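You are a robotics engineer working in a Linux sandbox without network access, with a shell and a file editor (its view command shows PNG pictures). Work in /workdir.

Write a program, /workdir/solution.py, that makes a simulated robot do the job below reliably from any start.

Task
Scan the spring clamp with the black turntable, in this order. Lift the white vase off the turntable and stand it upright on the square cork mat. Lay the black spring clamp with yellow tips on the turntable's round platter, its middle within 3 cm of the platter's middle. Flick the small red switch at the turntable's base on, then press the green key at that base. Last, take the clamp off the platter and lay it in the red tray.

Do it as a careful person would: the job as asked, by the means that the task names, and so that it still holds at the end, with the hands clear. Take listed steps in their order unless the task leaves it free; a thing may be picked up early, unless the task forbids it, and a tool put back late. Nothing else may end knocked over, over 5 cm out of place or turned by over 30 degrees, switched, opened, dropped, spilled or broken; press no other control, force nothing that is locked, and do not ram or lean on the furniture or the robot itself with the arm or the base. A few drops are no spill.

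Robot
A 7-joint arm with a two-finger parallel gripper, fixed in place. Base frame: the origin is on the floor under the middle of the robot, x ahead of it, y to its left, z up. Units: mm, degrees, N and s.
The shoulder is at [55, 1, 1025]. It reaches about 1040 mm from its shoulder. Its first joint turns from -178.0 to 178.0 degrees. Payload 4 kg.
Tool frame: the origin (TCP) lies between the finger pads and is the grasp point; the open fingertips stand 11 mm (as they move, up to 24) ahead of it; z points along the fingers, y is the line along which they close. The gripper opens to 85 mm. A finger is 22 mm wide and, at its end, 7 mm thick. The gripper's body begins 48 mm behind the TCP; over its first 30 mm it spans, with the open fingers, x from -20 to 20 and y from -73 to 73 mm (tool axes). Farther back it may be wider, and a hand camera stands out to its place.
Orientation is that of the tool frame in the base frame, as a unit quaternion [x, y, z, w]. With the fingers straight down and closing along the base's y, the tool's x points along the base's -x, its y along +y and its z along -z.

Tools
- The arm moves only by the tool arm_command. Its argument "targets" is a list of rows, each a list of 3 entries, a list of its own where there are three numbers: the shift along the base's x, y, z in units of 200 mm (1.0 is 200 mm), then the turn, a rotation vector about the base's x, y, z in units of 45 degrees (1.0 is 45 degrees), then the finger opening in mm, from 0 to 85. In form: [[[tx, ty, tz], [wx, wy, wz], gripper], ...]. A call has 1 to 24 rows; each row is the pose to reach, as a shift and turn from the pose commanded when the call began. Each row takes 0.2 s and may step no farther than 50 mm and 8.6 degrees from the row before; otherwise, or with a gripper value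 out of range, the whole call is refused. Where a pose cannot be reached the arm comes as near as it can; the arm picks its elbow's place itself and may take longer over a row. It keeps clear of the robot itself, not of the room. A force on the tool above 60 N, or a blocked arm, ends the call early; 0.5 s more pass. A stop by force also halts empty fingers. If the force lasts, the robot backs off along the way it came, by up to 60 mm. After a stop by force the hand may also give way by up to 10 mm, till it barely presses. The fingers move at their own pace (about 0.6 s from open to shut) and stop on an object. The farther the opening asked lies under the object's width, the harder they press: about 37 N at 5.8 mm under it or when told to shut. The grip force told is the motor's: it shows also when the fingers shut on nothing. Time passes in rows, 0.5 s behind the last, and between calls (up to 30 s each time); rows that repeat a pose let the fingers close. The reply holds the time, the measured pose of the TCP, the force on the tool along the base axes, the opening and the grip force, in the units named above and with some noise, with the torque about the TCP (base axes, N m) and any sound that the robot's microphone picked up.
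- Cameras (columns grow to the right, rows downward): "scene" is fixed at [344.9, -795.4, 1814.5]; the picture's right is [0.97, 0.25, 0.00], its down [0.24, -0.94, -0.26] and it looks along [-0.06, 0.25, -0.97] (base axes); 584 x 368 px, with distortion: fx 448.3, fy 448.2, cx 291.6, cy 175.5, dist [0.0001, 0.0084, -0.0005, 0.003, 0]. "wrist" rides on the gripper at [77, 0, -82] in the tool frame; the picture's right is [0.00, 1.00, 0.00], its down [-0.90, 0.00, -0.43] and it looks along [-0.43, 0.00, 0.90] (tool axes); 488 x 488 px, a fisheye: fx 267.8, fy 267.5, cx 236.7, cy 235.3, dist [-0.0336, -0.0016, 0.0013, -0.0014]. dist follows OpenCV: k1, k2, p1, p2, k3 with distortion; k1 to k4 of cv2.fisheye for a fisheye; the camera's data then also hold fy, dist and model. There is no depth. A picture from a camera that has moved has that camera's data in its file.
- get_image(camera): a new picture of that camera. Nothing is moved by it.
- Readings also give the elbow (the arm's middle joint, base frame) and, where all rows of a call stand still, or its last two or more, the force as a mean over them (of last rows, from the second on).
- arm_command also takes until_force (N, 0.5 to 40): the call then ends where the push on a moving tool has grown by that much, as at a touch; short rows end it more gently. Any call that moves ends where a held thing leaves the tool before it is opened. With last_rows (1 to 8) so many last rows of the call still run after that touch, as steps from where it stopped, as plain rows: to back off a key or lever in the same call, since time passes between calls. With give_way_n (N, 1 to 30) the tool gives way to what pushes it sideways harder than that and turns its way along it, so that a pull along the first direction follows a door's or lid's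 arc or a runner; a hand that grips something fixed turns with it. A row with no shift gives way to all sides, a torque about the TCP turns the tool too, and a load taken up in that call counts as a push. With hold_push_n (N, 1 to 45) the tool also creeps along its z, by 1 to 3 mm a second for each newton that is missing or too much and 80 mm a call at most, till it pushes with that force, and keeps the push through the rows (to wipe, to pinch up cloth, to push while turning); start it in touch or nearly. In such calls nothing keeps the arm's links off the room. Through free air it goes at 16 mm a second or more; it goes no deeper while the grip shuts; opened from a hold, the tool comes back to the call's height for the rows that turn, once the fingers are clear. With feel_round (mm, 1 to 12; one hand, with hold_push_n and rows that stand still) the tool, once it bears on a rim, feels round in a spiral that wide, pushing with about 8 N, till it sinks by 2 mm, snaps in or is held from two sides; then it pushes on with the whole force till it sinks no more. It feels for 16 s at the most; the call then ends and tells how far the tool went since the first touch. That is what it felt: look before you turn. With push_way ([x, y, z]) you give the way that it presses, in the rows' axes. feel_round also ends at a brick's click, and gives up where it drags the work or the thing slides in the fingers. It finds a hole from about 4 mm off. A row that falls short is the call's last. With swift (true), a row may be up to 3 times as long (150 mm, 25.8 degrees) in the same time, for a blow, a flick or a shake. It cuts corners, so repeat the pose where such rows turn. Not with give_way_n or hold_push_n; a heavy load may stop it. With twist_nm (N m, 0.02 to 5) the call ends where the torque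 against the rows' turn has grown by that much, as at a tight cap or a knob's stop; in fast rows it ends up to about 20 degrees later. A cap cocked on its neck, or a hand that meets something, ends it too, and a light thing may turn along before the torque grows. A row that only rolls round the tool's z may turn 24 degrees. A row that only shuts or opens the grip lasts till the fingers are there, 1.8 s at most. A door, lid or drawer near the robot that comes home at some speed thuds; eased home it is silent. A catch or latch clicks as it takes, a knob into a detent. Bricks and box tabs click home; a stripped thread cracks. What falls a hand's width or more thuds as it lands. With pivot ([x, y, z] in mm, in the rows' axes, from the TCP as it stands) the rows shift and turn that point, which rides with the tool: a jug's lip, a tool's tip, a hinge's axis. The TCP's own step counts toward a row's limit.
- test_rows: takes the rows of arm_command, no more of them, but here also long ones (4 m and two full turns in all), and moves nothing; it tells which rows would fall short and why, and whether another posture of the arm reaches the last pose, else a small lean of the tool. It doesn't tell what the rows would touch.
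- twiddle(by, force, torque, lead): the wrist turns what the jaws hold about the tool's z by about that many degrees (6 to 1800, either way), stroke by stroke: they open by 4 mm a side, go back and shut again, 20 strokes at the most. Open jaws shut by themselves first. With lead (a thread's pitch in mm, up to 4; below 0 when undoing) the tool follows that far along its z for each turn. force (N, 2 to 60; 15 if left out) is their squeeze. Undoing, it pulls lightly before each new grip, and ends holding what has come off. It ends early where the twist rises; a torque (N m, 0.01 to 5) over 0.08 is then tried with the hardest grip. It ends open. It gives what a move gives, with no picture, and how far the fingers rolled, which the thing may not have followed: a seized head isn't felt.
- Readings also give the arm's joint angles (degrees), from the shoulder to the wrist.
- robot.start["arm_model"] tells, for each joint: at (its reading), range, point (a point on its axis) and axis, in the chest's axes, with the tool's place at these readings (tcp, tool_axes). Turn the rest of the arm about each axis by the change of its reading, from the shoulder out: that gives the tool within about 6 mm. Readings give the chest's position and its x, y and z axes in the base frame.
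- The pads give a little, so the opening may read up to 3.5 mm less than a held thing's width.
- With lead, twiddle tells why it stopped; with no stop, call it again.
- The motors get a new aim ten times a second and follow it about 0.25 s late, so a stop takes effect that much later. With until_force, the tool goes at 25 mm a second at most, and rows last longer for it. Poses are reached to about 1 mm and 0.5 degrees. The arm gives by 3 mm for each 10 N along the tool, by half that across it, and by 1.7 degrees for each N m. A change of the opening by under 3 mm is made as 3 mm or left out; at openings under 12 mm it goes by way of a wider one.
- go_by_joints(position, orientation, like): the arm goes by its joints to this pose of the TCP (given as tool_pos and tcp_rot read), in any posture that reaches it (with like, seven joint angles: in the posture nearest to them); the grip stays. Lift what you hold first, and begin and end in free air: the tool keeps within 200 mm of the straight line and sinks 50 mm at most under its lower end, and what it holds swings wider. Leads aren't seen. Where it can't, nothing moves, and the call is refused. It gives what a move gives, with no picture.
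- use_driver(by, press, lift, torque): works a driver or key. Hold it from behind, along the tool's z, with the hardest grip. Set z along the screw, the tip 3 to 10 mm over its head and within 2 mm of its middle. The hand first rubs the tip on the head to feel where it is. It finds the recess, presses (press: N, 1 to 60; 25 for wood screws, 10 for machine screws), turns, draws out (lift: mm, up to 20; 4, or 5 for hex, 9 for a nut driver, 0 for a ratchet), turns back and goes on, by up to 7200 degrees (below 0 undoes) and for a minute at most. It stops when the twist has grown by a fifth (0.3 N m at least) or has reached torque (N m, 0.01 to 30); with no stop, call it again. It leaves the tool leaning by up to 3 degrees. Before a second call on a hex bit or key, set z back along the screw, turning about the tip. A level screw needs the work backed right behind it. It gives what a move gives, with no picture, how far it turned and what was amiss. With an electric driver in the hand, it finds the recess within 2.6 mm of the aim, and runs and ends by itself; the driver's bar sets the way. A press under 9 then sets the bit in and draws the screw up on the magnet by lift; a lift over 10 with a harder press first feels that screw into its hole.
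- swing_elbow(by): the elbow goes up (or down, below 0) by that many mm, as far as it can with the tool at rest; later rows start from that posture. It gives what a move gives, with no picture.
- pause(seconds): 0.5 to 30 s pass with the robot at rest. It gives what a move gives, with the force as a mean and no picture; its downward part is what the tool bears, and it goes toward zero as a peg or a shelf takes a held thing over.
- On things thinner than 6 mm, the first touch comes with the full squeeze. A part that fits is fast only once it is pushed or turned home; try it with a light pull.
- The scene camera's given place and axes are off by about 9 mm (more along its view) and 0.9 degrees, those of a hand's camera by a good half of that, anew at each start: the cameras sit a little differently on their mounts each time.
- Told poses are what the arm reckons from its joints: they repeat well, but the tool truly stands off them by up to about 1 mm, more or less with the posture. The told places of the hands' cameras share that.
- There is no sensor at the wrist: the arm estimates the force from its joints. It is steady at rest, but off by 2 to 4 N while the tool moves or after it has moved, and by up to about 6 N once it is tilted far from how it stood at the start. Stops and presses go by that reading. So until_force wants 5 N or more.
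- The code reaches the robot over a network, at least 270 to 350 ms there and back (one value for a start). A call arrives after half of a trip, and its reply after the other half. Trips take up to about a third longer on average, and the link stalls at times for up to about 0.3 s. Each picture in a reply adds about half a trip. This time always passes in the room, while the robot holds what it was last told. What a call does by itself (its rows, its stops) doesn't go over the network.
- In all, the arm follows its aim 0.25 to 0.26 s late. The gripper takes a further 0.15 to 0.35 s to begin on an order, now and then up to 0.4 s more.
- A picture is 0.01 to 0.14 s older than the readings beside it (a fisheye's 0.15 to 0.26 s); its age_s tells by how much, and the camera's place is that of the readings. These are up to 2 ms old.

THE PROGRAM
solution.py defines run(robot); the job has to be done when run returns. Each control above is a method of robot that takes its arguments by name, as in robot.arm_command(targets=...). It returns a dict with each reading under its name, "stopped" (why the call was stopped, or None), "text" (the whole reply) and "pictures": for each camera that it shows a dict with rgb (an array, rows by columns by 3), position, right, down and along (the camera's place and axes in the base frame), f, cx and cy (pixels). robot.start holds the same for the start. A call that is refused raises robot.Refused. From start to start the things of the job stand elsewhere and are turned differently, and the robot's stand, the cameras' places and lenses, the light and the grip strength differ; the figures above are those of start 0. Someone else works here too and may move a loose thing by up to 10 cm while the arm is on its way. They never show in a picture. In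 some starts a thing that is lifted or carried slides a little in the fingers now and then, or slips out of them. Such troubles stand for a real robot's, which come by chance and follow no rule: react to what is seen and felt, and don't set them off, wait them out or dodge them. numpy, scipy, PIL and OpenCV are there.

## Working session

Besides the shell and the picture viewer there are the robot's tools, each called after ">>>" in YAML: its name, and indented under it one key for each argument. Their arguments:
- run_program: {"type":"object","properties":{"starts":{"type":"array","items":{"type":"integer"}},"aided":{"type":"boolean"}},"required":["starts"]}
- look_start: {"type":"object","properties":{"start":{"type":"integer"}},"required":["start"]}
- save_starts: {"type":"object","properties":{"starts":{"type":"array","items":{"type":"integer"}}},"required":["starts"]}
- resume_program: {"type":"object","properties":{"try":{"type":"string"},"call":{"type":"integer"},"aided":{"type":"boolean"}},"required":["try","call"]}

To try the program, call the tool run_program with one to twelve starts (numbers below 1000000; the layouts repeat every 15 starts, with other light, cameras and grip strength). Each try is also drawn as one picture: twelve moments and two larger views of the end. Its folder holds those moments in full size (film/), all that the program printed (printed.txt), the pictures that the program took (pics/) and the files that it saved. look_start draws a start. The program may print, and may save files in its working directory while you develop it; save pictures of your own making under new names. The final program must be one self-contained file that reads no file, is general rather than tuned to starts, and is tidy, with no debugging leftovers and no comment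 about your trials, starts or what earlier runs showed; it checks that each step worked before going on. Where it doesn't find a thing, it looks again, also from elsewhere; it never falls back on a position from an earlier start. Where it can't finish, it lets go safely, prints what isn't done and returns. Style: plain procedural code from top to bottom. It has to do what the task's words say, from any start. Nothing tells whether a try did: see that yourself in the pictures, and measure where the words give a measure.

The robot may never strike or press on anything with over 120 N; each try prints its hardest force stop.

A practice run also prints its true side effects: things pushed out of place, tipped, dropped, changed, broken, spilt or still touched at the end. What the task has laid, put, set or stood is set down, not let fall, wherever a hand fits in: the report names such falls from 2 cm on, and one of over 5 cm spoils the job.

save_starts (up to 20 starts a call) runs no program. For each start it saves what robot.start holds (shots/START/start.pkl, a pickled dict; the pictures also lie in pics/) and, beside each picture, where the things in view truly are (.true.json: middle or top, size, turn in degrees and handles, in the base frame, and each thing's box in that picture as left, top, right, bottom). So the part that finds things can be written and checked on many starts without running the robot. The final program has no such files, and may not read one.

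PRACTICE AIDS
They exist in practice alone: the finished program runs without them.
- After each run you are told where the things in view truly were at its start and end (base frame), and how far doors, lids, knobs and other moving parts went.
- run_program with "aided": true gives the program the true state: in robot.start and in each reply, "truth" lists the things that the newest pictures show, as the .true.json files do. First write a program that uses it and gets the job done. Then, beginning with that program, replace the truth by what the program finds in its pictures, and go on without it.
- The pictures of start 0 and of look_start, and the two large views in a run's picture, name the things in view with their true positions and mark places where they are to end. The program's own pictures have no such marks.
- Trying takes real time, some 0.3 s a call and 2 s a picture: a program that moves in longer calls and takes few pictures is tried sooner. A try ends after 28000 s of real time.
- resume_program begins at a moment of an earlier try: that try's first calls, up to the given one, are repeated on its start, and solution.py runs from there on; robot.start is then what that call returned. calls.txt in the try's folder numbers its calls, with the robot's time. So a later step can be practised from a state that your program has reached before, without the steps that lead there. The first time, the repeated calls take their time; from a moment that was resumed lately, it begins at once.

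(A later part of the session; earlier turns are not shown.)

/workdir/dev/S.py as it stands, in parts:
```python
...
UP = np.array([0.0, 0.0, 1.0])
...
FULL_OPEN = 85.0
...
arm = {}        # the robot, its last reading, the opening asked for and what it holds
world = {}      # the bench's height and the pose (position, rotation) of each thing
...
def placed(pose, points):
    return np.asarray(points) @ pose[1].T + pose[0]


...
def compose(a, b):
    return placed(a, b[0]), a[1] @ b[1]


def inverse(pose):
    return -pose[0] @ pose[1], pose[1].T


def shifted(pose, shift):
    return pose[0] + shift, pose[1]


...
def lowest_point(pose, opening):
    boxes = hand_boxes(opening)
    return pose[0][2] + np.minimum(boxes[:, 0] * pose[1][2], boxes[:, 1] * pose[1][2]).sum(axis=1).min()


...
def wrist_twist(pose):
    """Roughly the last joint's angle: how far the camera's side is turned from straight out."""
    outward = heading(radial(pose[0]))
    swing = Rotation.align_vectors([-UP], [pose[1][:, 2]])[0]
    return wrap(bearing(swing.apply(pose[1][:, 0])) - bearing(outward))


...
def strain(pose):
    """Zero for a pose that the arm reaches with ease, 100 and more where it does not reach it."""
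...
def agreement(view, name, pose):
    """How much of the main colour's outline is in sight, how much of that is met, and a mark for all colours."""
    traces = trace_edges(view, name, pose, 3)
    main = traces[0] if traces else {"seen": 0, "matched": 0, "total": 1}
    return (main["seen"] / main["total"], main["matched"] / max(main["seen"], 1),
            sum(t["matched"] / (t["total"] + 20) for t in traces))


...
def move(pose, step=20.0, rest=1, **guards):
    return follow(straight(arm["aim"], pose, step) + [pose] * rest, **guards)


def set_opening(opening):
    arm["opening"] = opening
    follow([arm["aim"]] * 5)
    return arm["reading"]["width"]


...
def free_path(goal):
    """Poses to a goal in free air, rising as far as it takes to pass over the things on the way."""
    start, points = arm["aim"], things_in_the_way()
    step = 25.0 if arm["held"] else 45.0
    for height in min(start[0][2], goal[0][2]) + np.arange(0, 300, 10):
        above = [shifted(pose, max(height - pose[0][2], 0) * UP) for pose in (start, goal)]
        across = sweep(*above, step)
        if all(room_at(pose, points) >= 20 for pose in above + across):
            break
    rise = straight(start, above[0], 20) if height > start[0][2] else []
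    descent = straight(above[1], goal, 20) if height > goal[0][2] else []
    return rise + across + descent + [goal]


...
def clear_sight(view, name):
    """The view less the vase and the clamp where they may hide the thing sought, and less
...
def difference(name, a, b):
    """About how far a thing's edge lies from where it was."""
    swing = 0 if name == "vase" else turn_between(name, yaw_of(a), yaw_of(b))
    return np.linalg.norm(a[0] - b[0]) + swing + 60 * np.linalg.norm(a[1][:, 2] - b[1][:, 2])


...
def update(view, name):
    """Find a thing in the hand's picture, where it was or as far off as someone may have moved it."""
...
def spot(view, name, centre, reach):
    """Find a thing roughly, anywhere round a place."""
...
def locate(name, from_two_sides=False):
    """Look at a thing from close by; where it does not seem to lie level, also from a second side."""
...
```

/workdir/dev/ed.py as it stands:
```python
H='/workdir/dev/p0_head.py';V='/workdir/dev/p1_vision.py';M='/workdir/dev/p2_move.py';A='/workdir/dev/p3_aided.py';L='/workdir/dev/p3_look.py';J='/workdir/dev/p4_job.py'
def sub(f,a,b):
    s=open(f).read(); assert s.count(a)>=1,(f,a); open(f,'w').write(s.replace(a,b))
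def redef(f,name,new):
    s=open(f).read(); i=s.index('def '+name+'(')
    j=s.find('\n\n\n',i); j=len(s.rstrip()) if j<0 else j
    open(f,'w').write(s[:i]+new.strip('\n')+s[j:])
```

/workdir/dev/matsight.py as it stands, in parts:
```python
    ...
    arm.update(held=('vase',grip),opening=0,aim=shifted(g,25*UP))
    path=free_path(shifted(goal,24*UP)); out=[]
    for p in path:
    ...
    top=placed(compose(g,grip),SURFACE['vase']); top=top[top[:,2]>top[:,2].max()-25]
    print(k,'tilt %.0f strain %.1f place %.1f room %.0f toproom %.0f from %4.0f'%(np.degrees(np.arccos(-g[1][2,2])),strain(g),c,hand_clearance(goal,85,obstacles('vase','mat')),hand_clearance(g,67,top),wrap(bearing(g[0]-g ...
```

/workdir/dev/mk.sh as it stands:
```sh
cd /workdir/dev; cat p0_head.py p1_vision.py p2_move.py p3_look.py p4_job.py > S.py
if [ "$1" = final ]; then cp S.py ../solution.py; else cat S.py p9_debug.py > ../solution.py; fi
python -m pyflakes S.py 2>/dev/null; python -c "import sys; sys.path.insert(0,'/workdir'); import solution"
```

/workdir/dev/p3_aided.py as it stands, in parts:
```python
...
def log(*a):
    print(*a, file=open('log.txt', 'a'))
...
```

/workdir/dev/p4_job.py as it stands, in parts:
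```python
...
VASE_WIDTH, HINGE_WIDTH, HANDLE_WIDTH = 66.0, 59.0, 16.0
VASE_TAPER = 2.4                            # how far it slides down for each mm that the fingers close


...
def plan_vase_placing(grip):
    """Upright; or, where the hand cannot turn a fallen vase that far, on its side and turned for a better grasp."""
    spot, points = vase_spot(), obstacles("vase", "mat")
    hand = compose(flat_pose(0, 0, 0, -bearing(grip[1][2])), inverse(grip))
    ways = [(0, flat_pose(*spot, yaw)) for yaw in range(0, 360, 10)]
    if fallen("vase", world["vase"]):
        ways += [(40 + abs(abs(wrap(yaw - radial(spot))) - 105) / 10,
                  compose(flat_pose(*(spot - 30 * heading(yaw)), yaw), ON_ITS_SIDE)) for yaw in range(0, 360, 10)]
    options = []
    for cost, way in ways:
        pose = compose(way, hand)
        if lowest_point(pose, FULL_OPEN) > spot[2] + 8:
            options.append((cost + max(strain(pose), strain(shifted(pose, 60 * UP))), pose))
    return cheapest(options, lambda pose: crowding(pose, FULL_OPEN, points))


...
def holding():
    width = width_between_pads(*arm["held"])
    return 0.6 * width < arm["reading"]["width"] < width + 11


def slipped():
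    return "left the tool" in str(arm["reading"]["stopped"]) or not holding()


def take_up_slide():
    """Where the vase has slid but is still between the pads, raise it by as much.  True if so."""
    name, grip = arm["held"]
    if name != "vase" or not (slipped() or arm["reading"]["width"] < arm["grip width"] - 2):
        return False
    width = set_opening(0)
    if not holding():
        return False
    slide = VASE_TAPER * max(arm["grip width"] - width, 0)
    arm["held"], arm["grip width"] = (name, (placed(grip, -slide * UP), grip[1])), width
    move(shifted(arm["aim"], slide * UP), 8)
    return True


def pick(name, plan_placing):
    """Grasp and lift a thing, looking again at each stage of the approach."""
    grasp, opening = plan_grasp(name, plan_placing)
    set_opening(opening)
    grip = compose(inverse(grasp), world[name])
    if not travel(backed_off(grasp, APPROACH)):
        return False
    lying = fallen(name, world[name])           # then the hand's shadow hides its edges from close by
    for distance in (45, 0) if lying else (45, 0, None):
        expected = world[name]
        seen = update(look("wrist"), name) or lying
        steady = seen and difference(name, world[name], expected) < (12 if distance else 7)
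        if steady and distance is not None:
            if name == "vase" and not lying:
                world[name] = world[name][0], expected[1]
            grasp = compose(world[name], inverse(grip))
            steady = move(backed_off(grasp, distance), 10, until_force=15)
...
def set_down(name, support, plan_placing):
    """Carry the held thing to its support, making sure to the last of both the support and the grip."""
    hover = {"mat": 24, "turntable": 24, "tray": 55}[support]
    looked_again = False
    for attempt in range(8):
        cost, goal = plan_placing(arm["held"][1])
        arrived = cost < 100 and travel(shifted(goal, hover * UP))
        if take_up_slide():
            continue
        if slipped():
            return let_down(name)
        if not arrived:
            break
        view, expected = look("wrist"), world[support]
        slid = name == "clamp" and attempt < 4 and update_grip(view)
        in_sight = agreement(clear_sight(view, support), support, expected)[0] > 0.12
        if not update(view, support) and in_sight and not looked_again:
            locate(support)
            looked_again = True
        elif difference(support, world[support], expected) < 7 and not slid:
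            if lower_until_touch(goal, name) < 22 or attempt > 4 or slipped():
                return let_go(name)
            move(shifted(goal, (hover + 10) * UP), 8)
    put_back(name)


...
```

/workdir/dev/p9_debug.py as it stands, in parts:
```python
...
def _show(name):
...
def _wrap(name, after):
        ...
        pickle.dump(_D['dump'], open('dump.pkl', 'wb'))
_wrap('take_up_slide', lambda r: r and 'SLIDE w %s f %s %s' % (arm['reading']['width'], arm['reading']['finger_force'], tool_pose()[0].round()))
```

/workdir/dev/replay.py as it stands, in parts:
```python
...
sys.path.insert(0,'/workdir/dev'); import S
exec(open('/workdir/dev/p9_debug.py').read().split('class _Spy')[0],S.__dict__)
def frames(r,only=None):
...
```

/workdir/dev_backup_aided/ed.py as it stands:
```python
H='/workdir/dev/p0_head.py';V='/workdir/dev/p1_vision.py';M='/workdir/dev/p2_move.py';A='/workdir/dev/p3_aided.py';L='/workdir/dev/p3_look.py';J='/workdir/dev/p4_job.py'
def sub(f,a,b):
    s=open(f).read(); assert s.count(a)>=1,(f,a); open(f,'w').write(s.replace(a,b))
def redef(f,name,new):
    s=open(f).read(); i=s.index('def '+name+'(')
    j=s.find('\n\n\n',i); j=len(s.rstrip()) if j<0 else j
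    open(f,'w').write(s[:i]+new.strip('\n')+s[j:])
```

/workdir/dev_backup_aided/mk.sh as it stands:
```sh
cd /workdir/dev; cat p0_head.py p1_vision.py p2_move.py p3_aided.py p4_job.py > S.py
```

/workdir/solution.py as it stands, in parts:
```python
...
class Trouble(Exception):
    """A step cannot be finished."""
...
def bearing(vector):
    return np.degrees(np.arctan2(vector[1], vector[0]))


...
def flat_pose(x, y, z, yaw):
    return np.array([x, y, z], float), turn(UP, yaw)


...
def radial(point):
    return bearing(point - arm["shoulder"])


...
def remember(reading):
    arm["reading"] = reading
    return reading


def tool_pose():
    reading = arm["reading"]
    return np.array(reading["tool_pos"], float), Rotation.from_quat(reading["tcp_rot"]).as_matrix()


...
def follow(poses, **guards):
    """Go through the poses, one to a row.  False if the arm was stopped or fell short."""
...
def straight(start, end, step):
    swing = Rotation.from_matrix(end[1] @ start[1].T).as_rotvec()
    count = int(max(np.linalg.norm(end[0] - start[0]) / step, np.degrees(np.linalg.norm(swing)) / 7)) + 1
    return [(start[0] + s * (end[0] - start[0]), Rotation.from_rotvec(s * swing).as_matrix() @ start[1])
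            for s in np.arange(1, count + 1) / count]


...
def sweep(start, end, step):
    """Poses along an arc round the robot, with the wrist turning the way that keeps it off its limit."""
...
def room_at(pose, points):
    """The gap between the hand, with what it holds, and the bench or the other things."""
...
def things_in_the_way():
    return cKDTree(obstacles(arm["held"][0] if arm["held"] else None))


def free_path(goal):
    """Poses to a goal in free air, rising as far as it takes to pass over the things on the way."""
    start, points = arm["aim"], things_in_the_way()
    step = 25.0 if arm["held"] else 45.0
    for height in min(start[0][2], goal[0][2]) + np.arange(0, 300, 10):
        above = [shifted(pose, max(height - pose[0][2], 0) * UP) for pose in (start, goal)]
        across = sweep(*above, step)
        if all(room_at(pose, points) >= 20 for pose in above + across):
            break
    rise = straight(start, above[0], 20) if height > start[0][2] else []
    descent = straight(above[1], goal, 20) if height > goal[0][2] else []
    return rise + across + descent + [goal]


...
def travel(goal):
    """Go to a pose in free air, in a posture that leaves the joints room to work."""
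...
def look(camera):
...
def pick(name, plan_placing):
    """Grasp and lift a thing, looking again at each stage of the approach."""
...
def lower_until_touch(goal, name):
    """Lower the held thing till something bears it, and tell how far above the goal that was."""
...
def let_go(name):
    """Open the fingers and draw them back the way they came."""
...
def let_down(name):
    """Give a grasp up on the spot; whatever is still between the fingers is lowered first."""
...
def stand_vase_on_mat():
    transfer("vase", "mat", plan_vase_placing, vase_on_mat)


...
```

View /tmp/m.png

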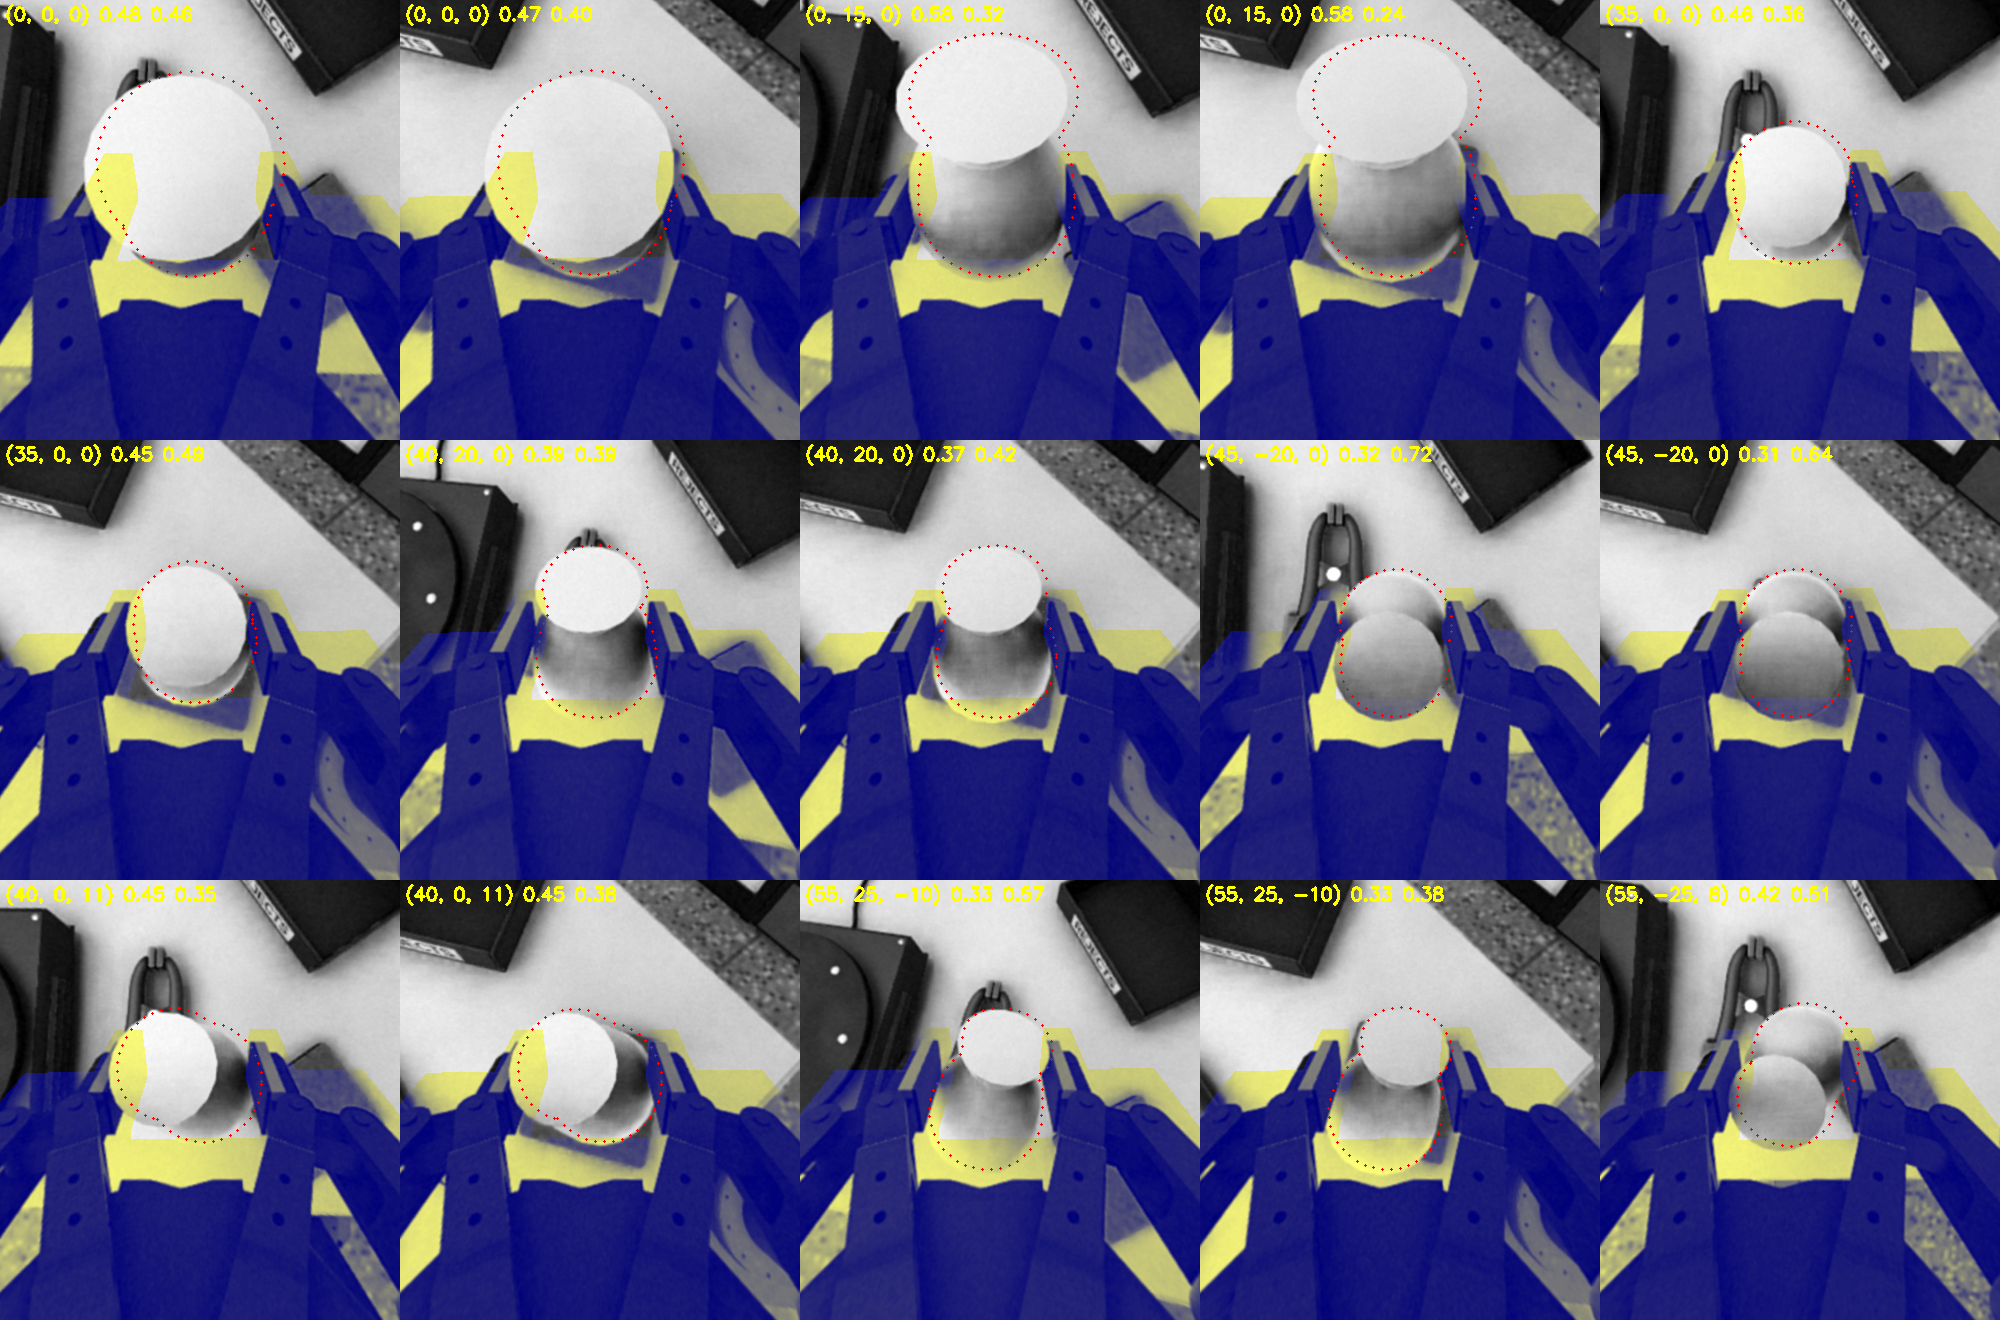

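```bash
cd /workdir; grep -h "pick clamp ok" runs/*/log.txt | awk '{print int($(NF-2))}' | sort -n | uniq -c | tr '\n' ';'; echo; grep -h "pick .* ok" runs/*/log.txt | awk '{print int($NF)}' | sort -n | uniq -c | tr '\n' ';'
cd dev && python3 - <<'EOF'
from ed import *
sub(J,'''VASE_TAPER = 2.4                            # how far it slides down for each mm that the fingers close
''','''VASE_SAG = (36, 64, 66), (92, 24, 0)        # at these openings the tapering vase hangs that much lower
''')
sub(J,'0.6 * width < arm','0.7 * width < arm')
redef(J,'take_up_slide','''
def vase_loosened():
    reading = arm["reading"]
    gave_way = reading["finger_force"] < 12 or reading["width"] < arm["grip width"] - 2
    return arm["held"][0] == "vase" and (gave_way or slipped())


def catch_vase():
    """Where the vase has slid but is still well between the pads, raise it by as much.  True if so."""
    grip, width = arm["held"][1], set_opening(0)
    if not holding():
        return False
    slide = np.interp(width, *VASE_SAG) - np.interp(arm["grip width"], *VASE_SAG)
    arm["held"], arm["grip width"] = ("vase", (placed(grip, -slide * UP), grip[1])), width
    move(shifted(arm["aim"], max(slide, 0) * UP), 8)
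    return True
''')
sub(J,'''        take_up_slide()
        if not slipped():''','''        if not (slipped() or vase_loosened()):''')
sub(J,'''        if take_up_slide():
            continue''','''        if vase_loosened() and catch_vase():
            continue''')
sub(J,'''    for distance in (45, 0) if lying else (45, 0, None):''','''    for distance in (45, 0) if name == "vase" else (45, 0, None):''')
sub(J,'''        in_sight = agreement(clear_sight(view, support), support, expected)[0] > 0.12
        if not update(view, support) and in_sight and not looked_again:
            locate(support)
            looked_again = True
        elif difference(support, world[support], expected) < 7 and not slid:
''','''        in_sight = agreement(clear_sight(view, support), support, expected)[0] > 0.12
        found = (in_sight or not looked_again) and update(view, support)
        moved = difference(support, world[support], expected) >= 7
        if not looked_again and (not found if in_sight else moved):
            locate(support)
            looked_again = True
        elif not moved and not slid:
''')
sub(J,'''    options = []
    for cost, way in ways:
        pose = compose(way, hand)
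        if lowest_point(pose, FULL_OPEN) > spot[2] + 8:
            options.append((cost + max(strain(pose), strain(shifted(pose, 60 * UP))), pose))
''','''    options, twist = [], wrist_twist(compose(world["vase"], inverse(grip)))
    for cost, way in ways:
        pose = compose(way, hand)
        if lowest_point(pose, FULL_OPEN) > spot[2] + 8:
            cost += max(strain(pose), strain(shifted(pose, 60 * UP))) + abs(wrist_twist(pose) - twist) / 40
            options.append((cost, pose))
''')
sub(M,'''    step = 25.0 if arm["held"] else 45.0''','''    step = {"vase": 15.0, "clamp": 25.0}[arm["held"][0]] if arm["held"] else 45.0''')
sub('/workdir/dev/p9_debug.py',"_wrap('take_up_slide', lambda r: r and 'SLIDE w %s f %s %s' % (arm","_wrap('catch_vase', lambda r: 'SLIDE %s w %s f %s %s' % (r, arm")
sub('/workdir/dev/matsight.py',"print(k,'tilt","print(k,'tw %.0f>%.0f lean %.0f h %s'%(wrist_twist(g),wrist_twist(goal),max(np.degrees(np.arccos(min(1,compose(p,grip)[1][2,2]))) for p in path),[int(compose(p,grip)[0][2]-720) for p in path[::5]]),'tilt")
sub('/workdir/dev/matsight.py',",' '.join(out))",")")
EOF
cat p0_head.py p1_vision.py p2_move.py p3_look.py p4_job.py > S.py; cd ..; python3 dev/matsight.py
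```

```text
      2 14;      1 15;      3 56;      1 57;     16 58;     88 59;      2 60;
      1 3;      1 4;     10 20;      9 21;      2 24;      1 25;      7 26;      3 27;      3 28;      5 29;      7 30;      3 31;      7 32;     13 33;     27 34;     10 35;     11 36;      8 37;      6 38;     11 39;     11 40;     11 41;      5 42;      3 43;      2 44;0 tw -15>-53 lean 2 h [91, 89, 88, 86, 85, 83, 33] tilt 45 strain 0.4 place 2.5 room 28 toproom 2 from  111
1 tw 45>59 lean 0 h [91, 89, 87, 86, 84] tilt 45 strain 1.1 place 2.1 room 34 toproom 2 from   -4
3 tw -30>-55 lean 1 h [91, 86, 81, 76, 71, 67, 62] tilt 45 strain 0.8 place 2.3 room 49 toproom 2 from  124
4 tw 30>60 lean 2 h [91, 87, 84, 80, 77, 73] tilt 45 strain 1.1 place 2.5 room 80 toproom 2 from   -6
5 tw 30>40 lean 0 h [91, 88, 86, 83, 80, 78, 75, 59] tilt 45 strain 0.8 place 1.4 room 98 toproom 2 from   58
6 tw -30>-43 lean 0 h [90, 84, 78, 72, 66, 60, 54, 32] tilt 45 strain 0.8 place 1.6 room 32 toproom 2 from  142
7 tw 45>61 lean 0 h [91, 88, 86, 83, 80, 77, 75, 34] tilt 45 strain 1.1 place 2.3 room 60 toproom 2 from    2
8 tw 30>55 lean 1 h [91, 88, 85, 82, 79, 76, 73, 32] tilt 45 strain 0.8 place 2.1 room 77 toproom 2 from   31
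9 tw -30>-63 lean 2 h [91, 88, 86, 83, 81, 78, 76, 73, 45] tilt 45 strain 0.8 place 2.7 room 43 toproom 2 from  125
10 tw -45>-59 lean 0 h [91, 87, 83, 79, 75, 71, 67, 48] tilt 45 strain 1.1 place 2.1 room 57 toproom 2 from  142
11 tw 30>44 lean 0 h [91, 89, 86, 84, 81, 79, 76, 74, 33] tilt 45 strain 0.8 place 1.8 room 104 toproom 2 from   49
12 tw -30>-60 lean 2 h [91, 90, 89, 87, 86, 85, 84, 33] tilt 45 strain 0.8 place 2.4 room 30 toproom 2 from  131
13 tw 30>56 lean 1 h [91, 89, 86, 84, 81, 79, 76, 74, 33] tilt 45 strain 0.8 place 2.4 room 125 toproom 2 from   23
14 tw 30>55 lean 1 h [91, 88, 86, 83, 81, 78, 76, 73, 32] tilt 45 strain 0.8 place 2.5 room 62 toproom 2 from   14
```

```bash
cd /workdir/dev && python3 - <<'EOF'
from ed import *
redef(M,'free_path','''
def kept_low(poses, floor, points):
    """All poses but the first let down as far as the things beneath allow, with gentle slopes."""
    heights = [poses[0][0][2]]
    for pose in poses[1:]:
        while pose[0][2] > floor + 5 and room_at(shifted(pose, -5 * UP), points) >= 20:
            pose = shifted(pose, -5 * UP)
        heights.append(pose[0][2])
    rows = np.arange(len(poses))
    heights = np.max(heights - 12 * np.abs(rows - rows[:, None]), axis=1)
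    return [(np.append(position[:2], height), rotation) for (position, rotation), height in zip(poses, heights)]


def free_path(goal):
    """Poses to a goal in free air, rising as far as it takes to pass over the things on the way.
    The vase may break, so it is carried slowly and low."""
    start, points = arm["aim"], things_in_the_way()
    load = arm["held"] and arm["held"][0]
    step, floor = {"vase": 15.0, "clamp": 25.0, None: 45.0}[load], min(start[0][2], goal[0][2])
    for height in floor + np.arange(0, 300, 10):
        above = [shifted(pose, max(height - pose[0][2], 0) * UP) for pose in (start, goal)]
        across = sweep(*above, step)
        if all(room_at(pose, points) >= 20 for pose in above + across):
            break
    if load == "vase":
        across = kept_low(above[:1] + across, floor, points)[1:]
    rise = straight(start, above[0], 20) if height > start[0][2] else []
    descent = straight(across[-1], goal, 20) if across[-1][0][2] > goal[0][2] + 5 else []
    return rise + across + descent + [goal]
''')
sub(M,'''    """All poses but the first let down as far as the things beneath allow, with gentle slopes."""
    heights = [poses[0][0][2]]
    for pose in poses[1:]:
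        while pose[0][2] > floor + 5 and room_at(shifted(pose, -5 * UP), points) >= 20:
            pose = shifted(pose, -5 * UP)
        heights.append(pose[0][2])
    rows = np.arange(len(poses))
    heights = np.max(heights - 12 * np.abs(rows - rows[:, None]), axis=1)
''','''    """The poses between two heights, let down in gentle slopes as far as the things beneath allow."""
    heights = []
    for pose in poses:
        while pose[0][2] > min(first, last) + 5 and room_at(shifted(pose, -5 * UP), points) >= 20:
            pose = shifted(pose, -5 * UP)
        heights.append(pose[0][2])
    rows = np.arange(len(poses) + 2)
    heights = np.max([first, *heights, last] - 12 * np.abs(rows - rows[1:-1, None]), axis=1)
''')
sub(M,'def kept_low(poses, floor, points):','def kept_low(poses, first, last, points):')
sub(M,'kept_low(above[:1] + across, floor, points)[1:]','kept_low(across, above[0][0][2], goal[0][2], points)')
sub(M,'''    step, floor = {"vase": 15.0, "clamp": 25.0, None: 45.0}[load], min(start[0][2], goal[0][2])
    for height in floor + np''','''    step = {"vase": 15.0, "clamp": 25.0, None: 45.0}[load]
    for height in min(start[0][2], goal[0][2]) + np''')
sub(M,'if across[-1][0][2] > goal[0][2] + 5 else','if height > goal[0][2] else')
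sub('/workdir/dev/matsight.py','path[::5]','path[::3]')
sub('/workdir/dev/matsight.py','path=free_path(shifted(goal,24*UP));','t0=time.time(); path=free_path(shifted(goal,24*UP)); print("%.1fs maxstep %.0f"%(time.time()-t0,np.linalg.norm(np.diff([arm["aim"][0]]+[p[0] for p in path],axis=0),axis=1).max()),end=" ");')
sub(J,'''    set_opening(0)
    if holding():
        pose = compose(tool_pose()''','''    if set_opening(0) > 5:
        pose = compose(tool_pose()''')
EOF
cat > p8_slip.py <<'EOF'


# ================================================================ recovery test: open the grip for a moment in mid-carry
_set_down2 = set_down; _todo = []
def set_down(name, support, plan_placing):
    if _todo and name == 'vase':
        f = _todo.pop()
        cost, goal = plan_placing(arm['held'][1])
        path = free_path(shifted(goal, 24 * UP))
        k = max(int(f * len(path)), 4)
        if k > 24: follow(path[:k - 24])
        part, base = path[max(k - 24, 0):k], arm['aim']
        part += part[-1:] * 2
        rows = [[((p - base[0]) / 200).tolist(), (Rotation.from_matrix(r @ base[1].T).as_rotvec(degrees=True) / 45).tolist(),
                 70.0 if i >= len(part) - 6 and i < len(part) - 1 else 0.0] for i, (p, r) in enumerate(part)][-24:]
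        if len(part) > 24:
            follow(part[:-24]); base = arm['aim']; part = part[-24:]
            rows = [[((p - base[0]) / 200).tolist(), (Rotation.from_matrix(r @ base[1].T).as_rotvec(degrees=True) / 45).tolist(), row[2]] for (p, r), row in zip(part, rows)]
        remember(arm['robot'].arm_command(targets=rows)); arm['aim'] = tool_pose()
        look('wrist')
        log('SLIPTEST', f, tool_pose()[0].round(), arm['reading']['width'], _show('vase'))
        if not (vase_loosened() and catch_vase()) and slipped():
            return let_down(name)
        look('wrist'); log('CAUGHT', _show('vase'))
    return _set_down2(name, support, plan_placing)
def _back():
    locate('vase')
    for _ in range(3):
        if pick('vase', plan_vase_placing): break
        locate('vase')
    grip = arm['held'][1]; spot = _HOME[0]
    hand = compose(flat_pose(0, 0, 0, -bearing(grip[1][2])), inverse(grip))
    goal = compose(flat_pose(*spot, radial(spot) + 30 * np.sign(wrist_twist(tool_pose()))), hand)
    travel(shifted(goal, 25 * UP)); lower_until_touch(goal, 'vase'); let_go('vase')
_HOME = []
def _test():
    locate('vase'); _HOME.append(world['vase'][0])
    for i, f in enumerate(_SLIPS):
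        if i: _back()
        _todo.append(f); stand_vase_on_mat(); print('slip at', f, 'then', _show('vase'))
    raise Trouble('end of test')
STEPS = (STEPS[0], ('test', _test))
EOF
sh mk.sh; cd ..; python3 dev/matsight.py | cut -c1-150;  (echo "_SLIPS = (0.15, 0.85, 0.6, 0.3, 0.45)"; cat dev/p8_slip.py) >> solution.py; python3 -c "import solution"
```

```text
0.1s maxstep 18 0 tw -15>-53 lean 2 h [86, 90, 89, 78, 47, 46, 45, 44, 34, 33] tilt 45 strain 0.4 place 2.5 room 28 toproom 2 from  111
0.1s maxstep 18 1 tw 45>59 lean 0 h [91, 90, 84, 50, 47, 36, 34, 34] tilt 45 strain 1.1 place 2.1 room 34 toproom 2 from   -4
0.1s maxstep 18 3 tw -30>-55 lean 1 h [86, 88, 85, 61, 34, 41, 43, 45, 33, 35, 32, 31] tilt 45 strain 0.8 place 2.3 room 49 toproom 2 from  124
0.1s maxstep 18 4 tw 30>60 lean 2 h [91, 89, 86, 52, 42, 45, 38, 36, 34, 33] tilt 45 strain 1.1 place 2.5 room 80 toproom 2 from   -6
0.1s maxstep 19 5 tw 30>40 lean 0 h [86, 89, 88, 86, 65, 43, 51, 55, 58, 45, 35, 33, 33] tilt 45 strain 0.8 place 1.4 room 98 toproom 2 from   58
0.1s maxstep 19 6 tw -30>-43 lean 0 h [85, 87, 73, 74, 56, 57, 54, 50, 56, 42, 34, 32] tilt 45 strain 0.8 place 1.6 room 32 toproom 2 from  142
0.1s maxstep 18 7 tw 45>61 lean 0 h [91, 89, 88, 65, 34, 38, 46, 45, 43, 36, 35, 34] tilt 45 strain 1.1 place 2.3 room 60 toproom 2 from    2
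0.1s maxstep 18 8 tw 30>55 lean 1 h [86, 89, 87, 75, 54, 57, 55, 53, 57, 38, 33, 32] tilt 45 strain 0.8 place 2.1 room 77 toproom 2 from   31
0.1s maxstep 18 9 tw -30>-63 lean 2 h [86, 89, 88, 86, 58, 33, 32, 45, 44, 42, 41, 34, 33, 32] tilt 45 strain 0.8 place 2.7 room 43 toproom 2 from  12
0.1s maxstep 18 10 tw -45>-59 lean 0 h [91, 88, 86, 73, 37, 34, 41, 44, 36, 34, 37, 34, 33] tilt 45 strain 1.1 place 2.1 room 57 toproom 2 from  142
0.1s maxstep 18 11 tw 30>44 lean 0 h [86, 90, 88, 87, 75, 46, 37, 36, 34, 38, 36, 35, 34, 33] tilt 45 strain 0.8 place 1.8 room 104 toproom 2 from   4
0.1s maxstep 18 12 tw -30>-60 lean 2 h [91, 90, 90, 89, 88, 61, 47, 46, 45, 39, 34, 33] tilt 45 strain 0.8 place 2.4 room 30 toproom 2 from  131
0.1s maxstep 18 13 tw 30>56 lean 1 h [86, 89, 88, 87, 75, 46, 42, 41, 34, 38, 36, 35, 33, 33] tilt 45 strain 0.8 place 2.4 room 125 toproom 2 from   2
0.1s maxstep 18 14 tw 30>55 lean 1 h [86, 89, 88, 86, 70, 34, 37, 40, 44, 42, 46, 44, 33, 32] tilt 45 strain 0.8 place 2.5 room 62 toproom 2 from   14
```

>>> run_program:
  starts: [4,7,10]
  aided: true

```text
start 4: the program ran to its end; ended at 476 s after 209 calls; force stops 0; side effects: scan model tipped; scan model on the floor; picture: runs/045_start4/film.png
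truly, at the start (base frame, mm): plaster vase model middle [599.0, 504.0, 837.0], turned 22.0 degrees; cork box liner middle [505.0, 165.0, 725.0], turned -144.0 degrees; spring clamp middle [588.0, 343.0, 732.0], turned 0.0 degrees; scanner platter top [570.0, 520.0, 787.0], turned -90.0 degrees; scanner turntable power switch middle [437.0, 608.0, 742.0], turned to -0.0 degrees (shut 0.0, open 50.0); scanner turntable scan key middle [444.0, 435.0, 748.0], slid to -0.0 (shut 0.0, open 4.0); reject tray middle [758.0, 160.0, 737.0], turned -145.0 degrees; scanner turntable platter middle [570.0, 520.0, 782.0], turned to 0.0 degrees (shut 0.0, open 360.0); scanner turntable middle [570.0, 520.0, 747.0], turned -90.0 degrees
truly, at the end (base frame, mm): plaster vase model middle [338.0, 130.0, 29.0], turned 69.0 degrees; cork box liner middle [501.0, 162.0, 725.0], turned -143.0 degrees; spring clamp middle [586.0, 348.0, 732.0], turned -3.0 degrees; scanner platter top [570.0, 520.0, 787.0], turned -81.0 degrees; scanner turntable power switch middle [437.0, 608.0, 742.0], turned to -0.0 degrees (shut 0.0, open 50.0); scanner turntable scan key middle [444.0, 435.0, 748.0], slid to -0.0 (shut 0.0, open 4.0); reject tray middle [762.0, 155.0, 737.0], turned -142.0 degrees
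truly, parts that move: scanner turntable power switch turns from 0 (shut) to 50 (open) degrees: -0 at the start, -0 to -0 on the way, -0 at the end; scanner turntable scan key slides from 0 (shut) to 4 (open) mm: -0 at the start, -0 to -0 on the way, -0 at the end; scanner turntable platter turns from 0 (shut) to 360 (open) degrees: 0 at the start, -0.1 to 9.3 on the way, 8.9 at the end; laser welder emergency stop slides from 0 (shut) to 8 (open) mm: 0 at the start, 0 to 0 on the way, 0 at the end
slip at 0.15 then [501.2 167.2 729.8] yaw -6 tilt 0 ERR [-1.8  1.2 -0.2] 0.0 tt 0
slip at 0.85 then [495.5 166.2 729.8] yaw 106 tilt 0 ERR [-2.5  1.2 -0.2] 0.0 tt 0
Stopped: the vase cannot be made out.  Not done: test.

start 7: the program ran to its end; ended at 499 s after 214 calls; force stops 0; side effects: none; picture: runs/045_start7/film.png
truly, at the start (base frame, mm): plaster vase model middle [574.0, 476.0, 837.0], turned -129.0 degrees; cork box liner middle [445.0, 84.0, 725.0], turned 110.0 degrees; spring clamp middle [463.0, 220.0, 732.0], turned 0.0 degrees; scanner platter top [520.0, 470.0, 787.0], turned -90.0 degrees; scanner turntable power switch middle [387.0, 558.0, 742.0], turned to -0.0 degrees (shut 0.0, open 50.0); scanner turntable scan key middle [394.0, 385.0, 748.0], slid to -0.0 (shut 0.0, open 4.0); reject tray middle [706.0, 210.0, 737.0], turned 24.0 degrees; scanner turntable platter middle [520.0, 470.0, 782.0], turned to 0.0 degrees (shut 0.0, open 360.0); scanner turntable middle [520.0, 470.0, 747.0], turned -90.0 degrees
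truly, at the end (base frame, mm): plaster vase model middle [403.0, 37.0, 780.0], turned 10.0 degrees; cork box liner middle [407.0, 55.0, 725.0], turned 107.0 degrees; spring clamp middle [458.0, 213.0, 732.0], turned 3.0 degrees; scanner platter top [520.0, 470.0, 787.0], turned -118.0 degrees; scanner turntable power switch middle [387.0, 558.0, 742.0], turned to -0.0 degrees (shut 0.0, open 50.0); reject tray middle [706.0, 210.0, 737.0], turned 24.0 degrees
truly, parts that move: scanner turntable power switch turns from 0 (shut) to 50 (open) degrees: -0 at the start, -0 to -0 on the way, -0 at the end; scanner turntable scan key slides from 0 (shut) to 4 (open) mm: -0 at the start, -0 to -0 on the way, -0 at the end; scanner turntable platter turns from 0 (shut) to 360 (open) degrees: 0 at the start, -28.3 to 0 on the way, -28.3 at the end; laser welder emergency stop slides from 0 (shut) to 8 (open) mm: 0 at the start, 0 to 0 on the way, 0 at the end
slip at 0.15 then [439.   74.8 730.5] yaw -115 tilt 0 ERR [ 2.  -1.2  0.5] 0.0 tt 0
slip at 0.85 then [419.7  38.2 730.5] yaw 13 tilt 0 ERR [ 0.7 -0.8  0.5] 0.0 tt 0
slip at 0.6 then [411.5  56.6 730.5] yaw 76 tilt 0 ERR [ 1.5 -1.4  0.5] 0.0 tt 0
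slip at 0.3 then [407.   54.4 730.5] yaw 6 tilt 0 ERR [ 1.  -0.6  0.5] 0.0 tt 0
slip at 0.45 then [404.1  36.  730.5] yaw 98 tilt 0 ERR [ 1.1 -1.   0.5] 0.0 tt 0
Stopped: end of test.  Not done: test.

start 10: the program ran to its end; ended at 540 s after 250 calls; force stops 0; side effects: none; picture: runs/045_start10/film.png
truly, at the start (base frame, mm): plaster vase model middle [744.0, -132.0, 837.0], turned 51.0 degrees; cork box liner middle [368.0, -388.0, 725.0], turned -19.0 degrees; spring clamp middle [485.0, -244.0, 732.0], turned -45.0 degrees; scanner platter top [700.0, -106.0, 787.0], turned -135.0 degrees; scanner turntable power switch middle [668.0, 50.0, 742.0], turned to -0.0 degrees (shut 0.0, open 50.0); scanner turntable scan key middle [551.0, -77.0, 748.0], slid to -0.0 (shut 0.0, open 4.0); reject tray middle [541.0, -503.0, 737.0], turned -136.0 degrees
truly, at the end (base frame, mm): plaster vase model middle [328.0, -384.0, 780.0], turned 112.0 degrees; cork box liner middle [329.0, -384.0, 725.0], turned -22.0 degrees; spring clamp middle [486.0, -240.0, 732.0], turned -46.0 degrees; scanner platter top [700.0, -106.0, 787.0], turned -136.0 degrees; scanner turntable power switch middle [668.0, 50.0, 742.0], turned to -0.0 degrees (shut 0.0, open 50.0); scanner turntable scan key middle [551.0, -77.0, 748.0], slid to -0.0 (shut 0.0, open 4.0); reject tray middle [541.0, -503.0, 737.0], turned -136.0 degrees
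truly, parts that move: scanner turntable power switch turns from 0 (shut) to 50 (open) degrees: -0 at the start, -0 to -0 on the way, -0 at the end; scanner turntable scan key slides from 0 (shut) to 4 (open) mm: -0 at the start, -0 to -0 on the way, -0 at the end; scanner turntable platter turns from 0 (shut) to 360 (open) degrees: 0 at the start, -2.8 to 0 on the way, -0.6 at the end; laser welder emergency stop slides from 0 (shut) to 8 (open) mm: 0 at the start, 0 to 0 on the way, 0 at the end
slip at 0.15 then [ 370.2 -376.7  729.8] yaw -83 tilt 0 ERR [-0.8  0.3 -0.2] 0.0 tt 0
slip at 0.85 then [ 324.9 -391.7  729.8] yaw -42 tilt 0 ERR [-0.1  0.3 -0.2] 0.0 tt 0
slip at 0.6 then [ 327.6 -384.2  729.8] yaw -16 tilt 0 ERR [-0.4  0.8 -0.2] 0.0 tt 0
slip at 0.3 then [ 328.  -383.8  729.8] yaw -140 tilt 0 ERR [-0.   0.2 -0.2] 0.0 tt 0
slip at 0.45 then [ 328.1 -384.   729.8] yaw -55 tilt 0 ERR [ 0.1  0.  -0.2] 0.0 tt 0
Stopped: end of test.  Not done: test.
```

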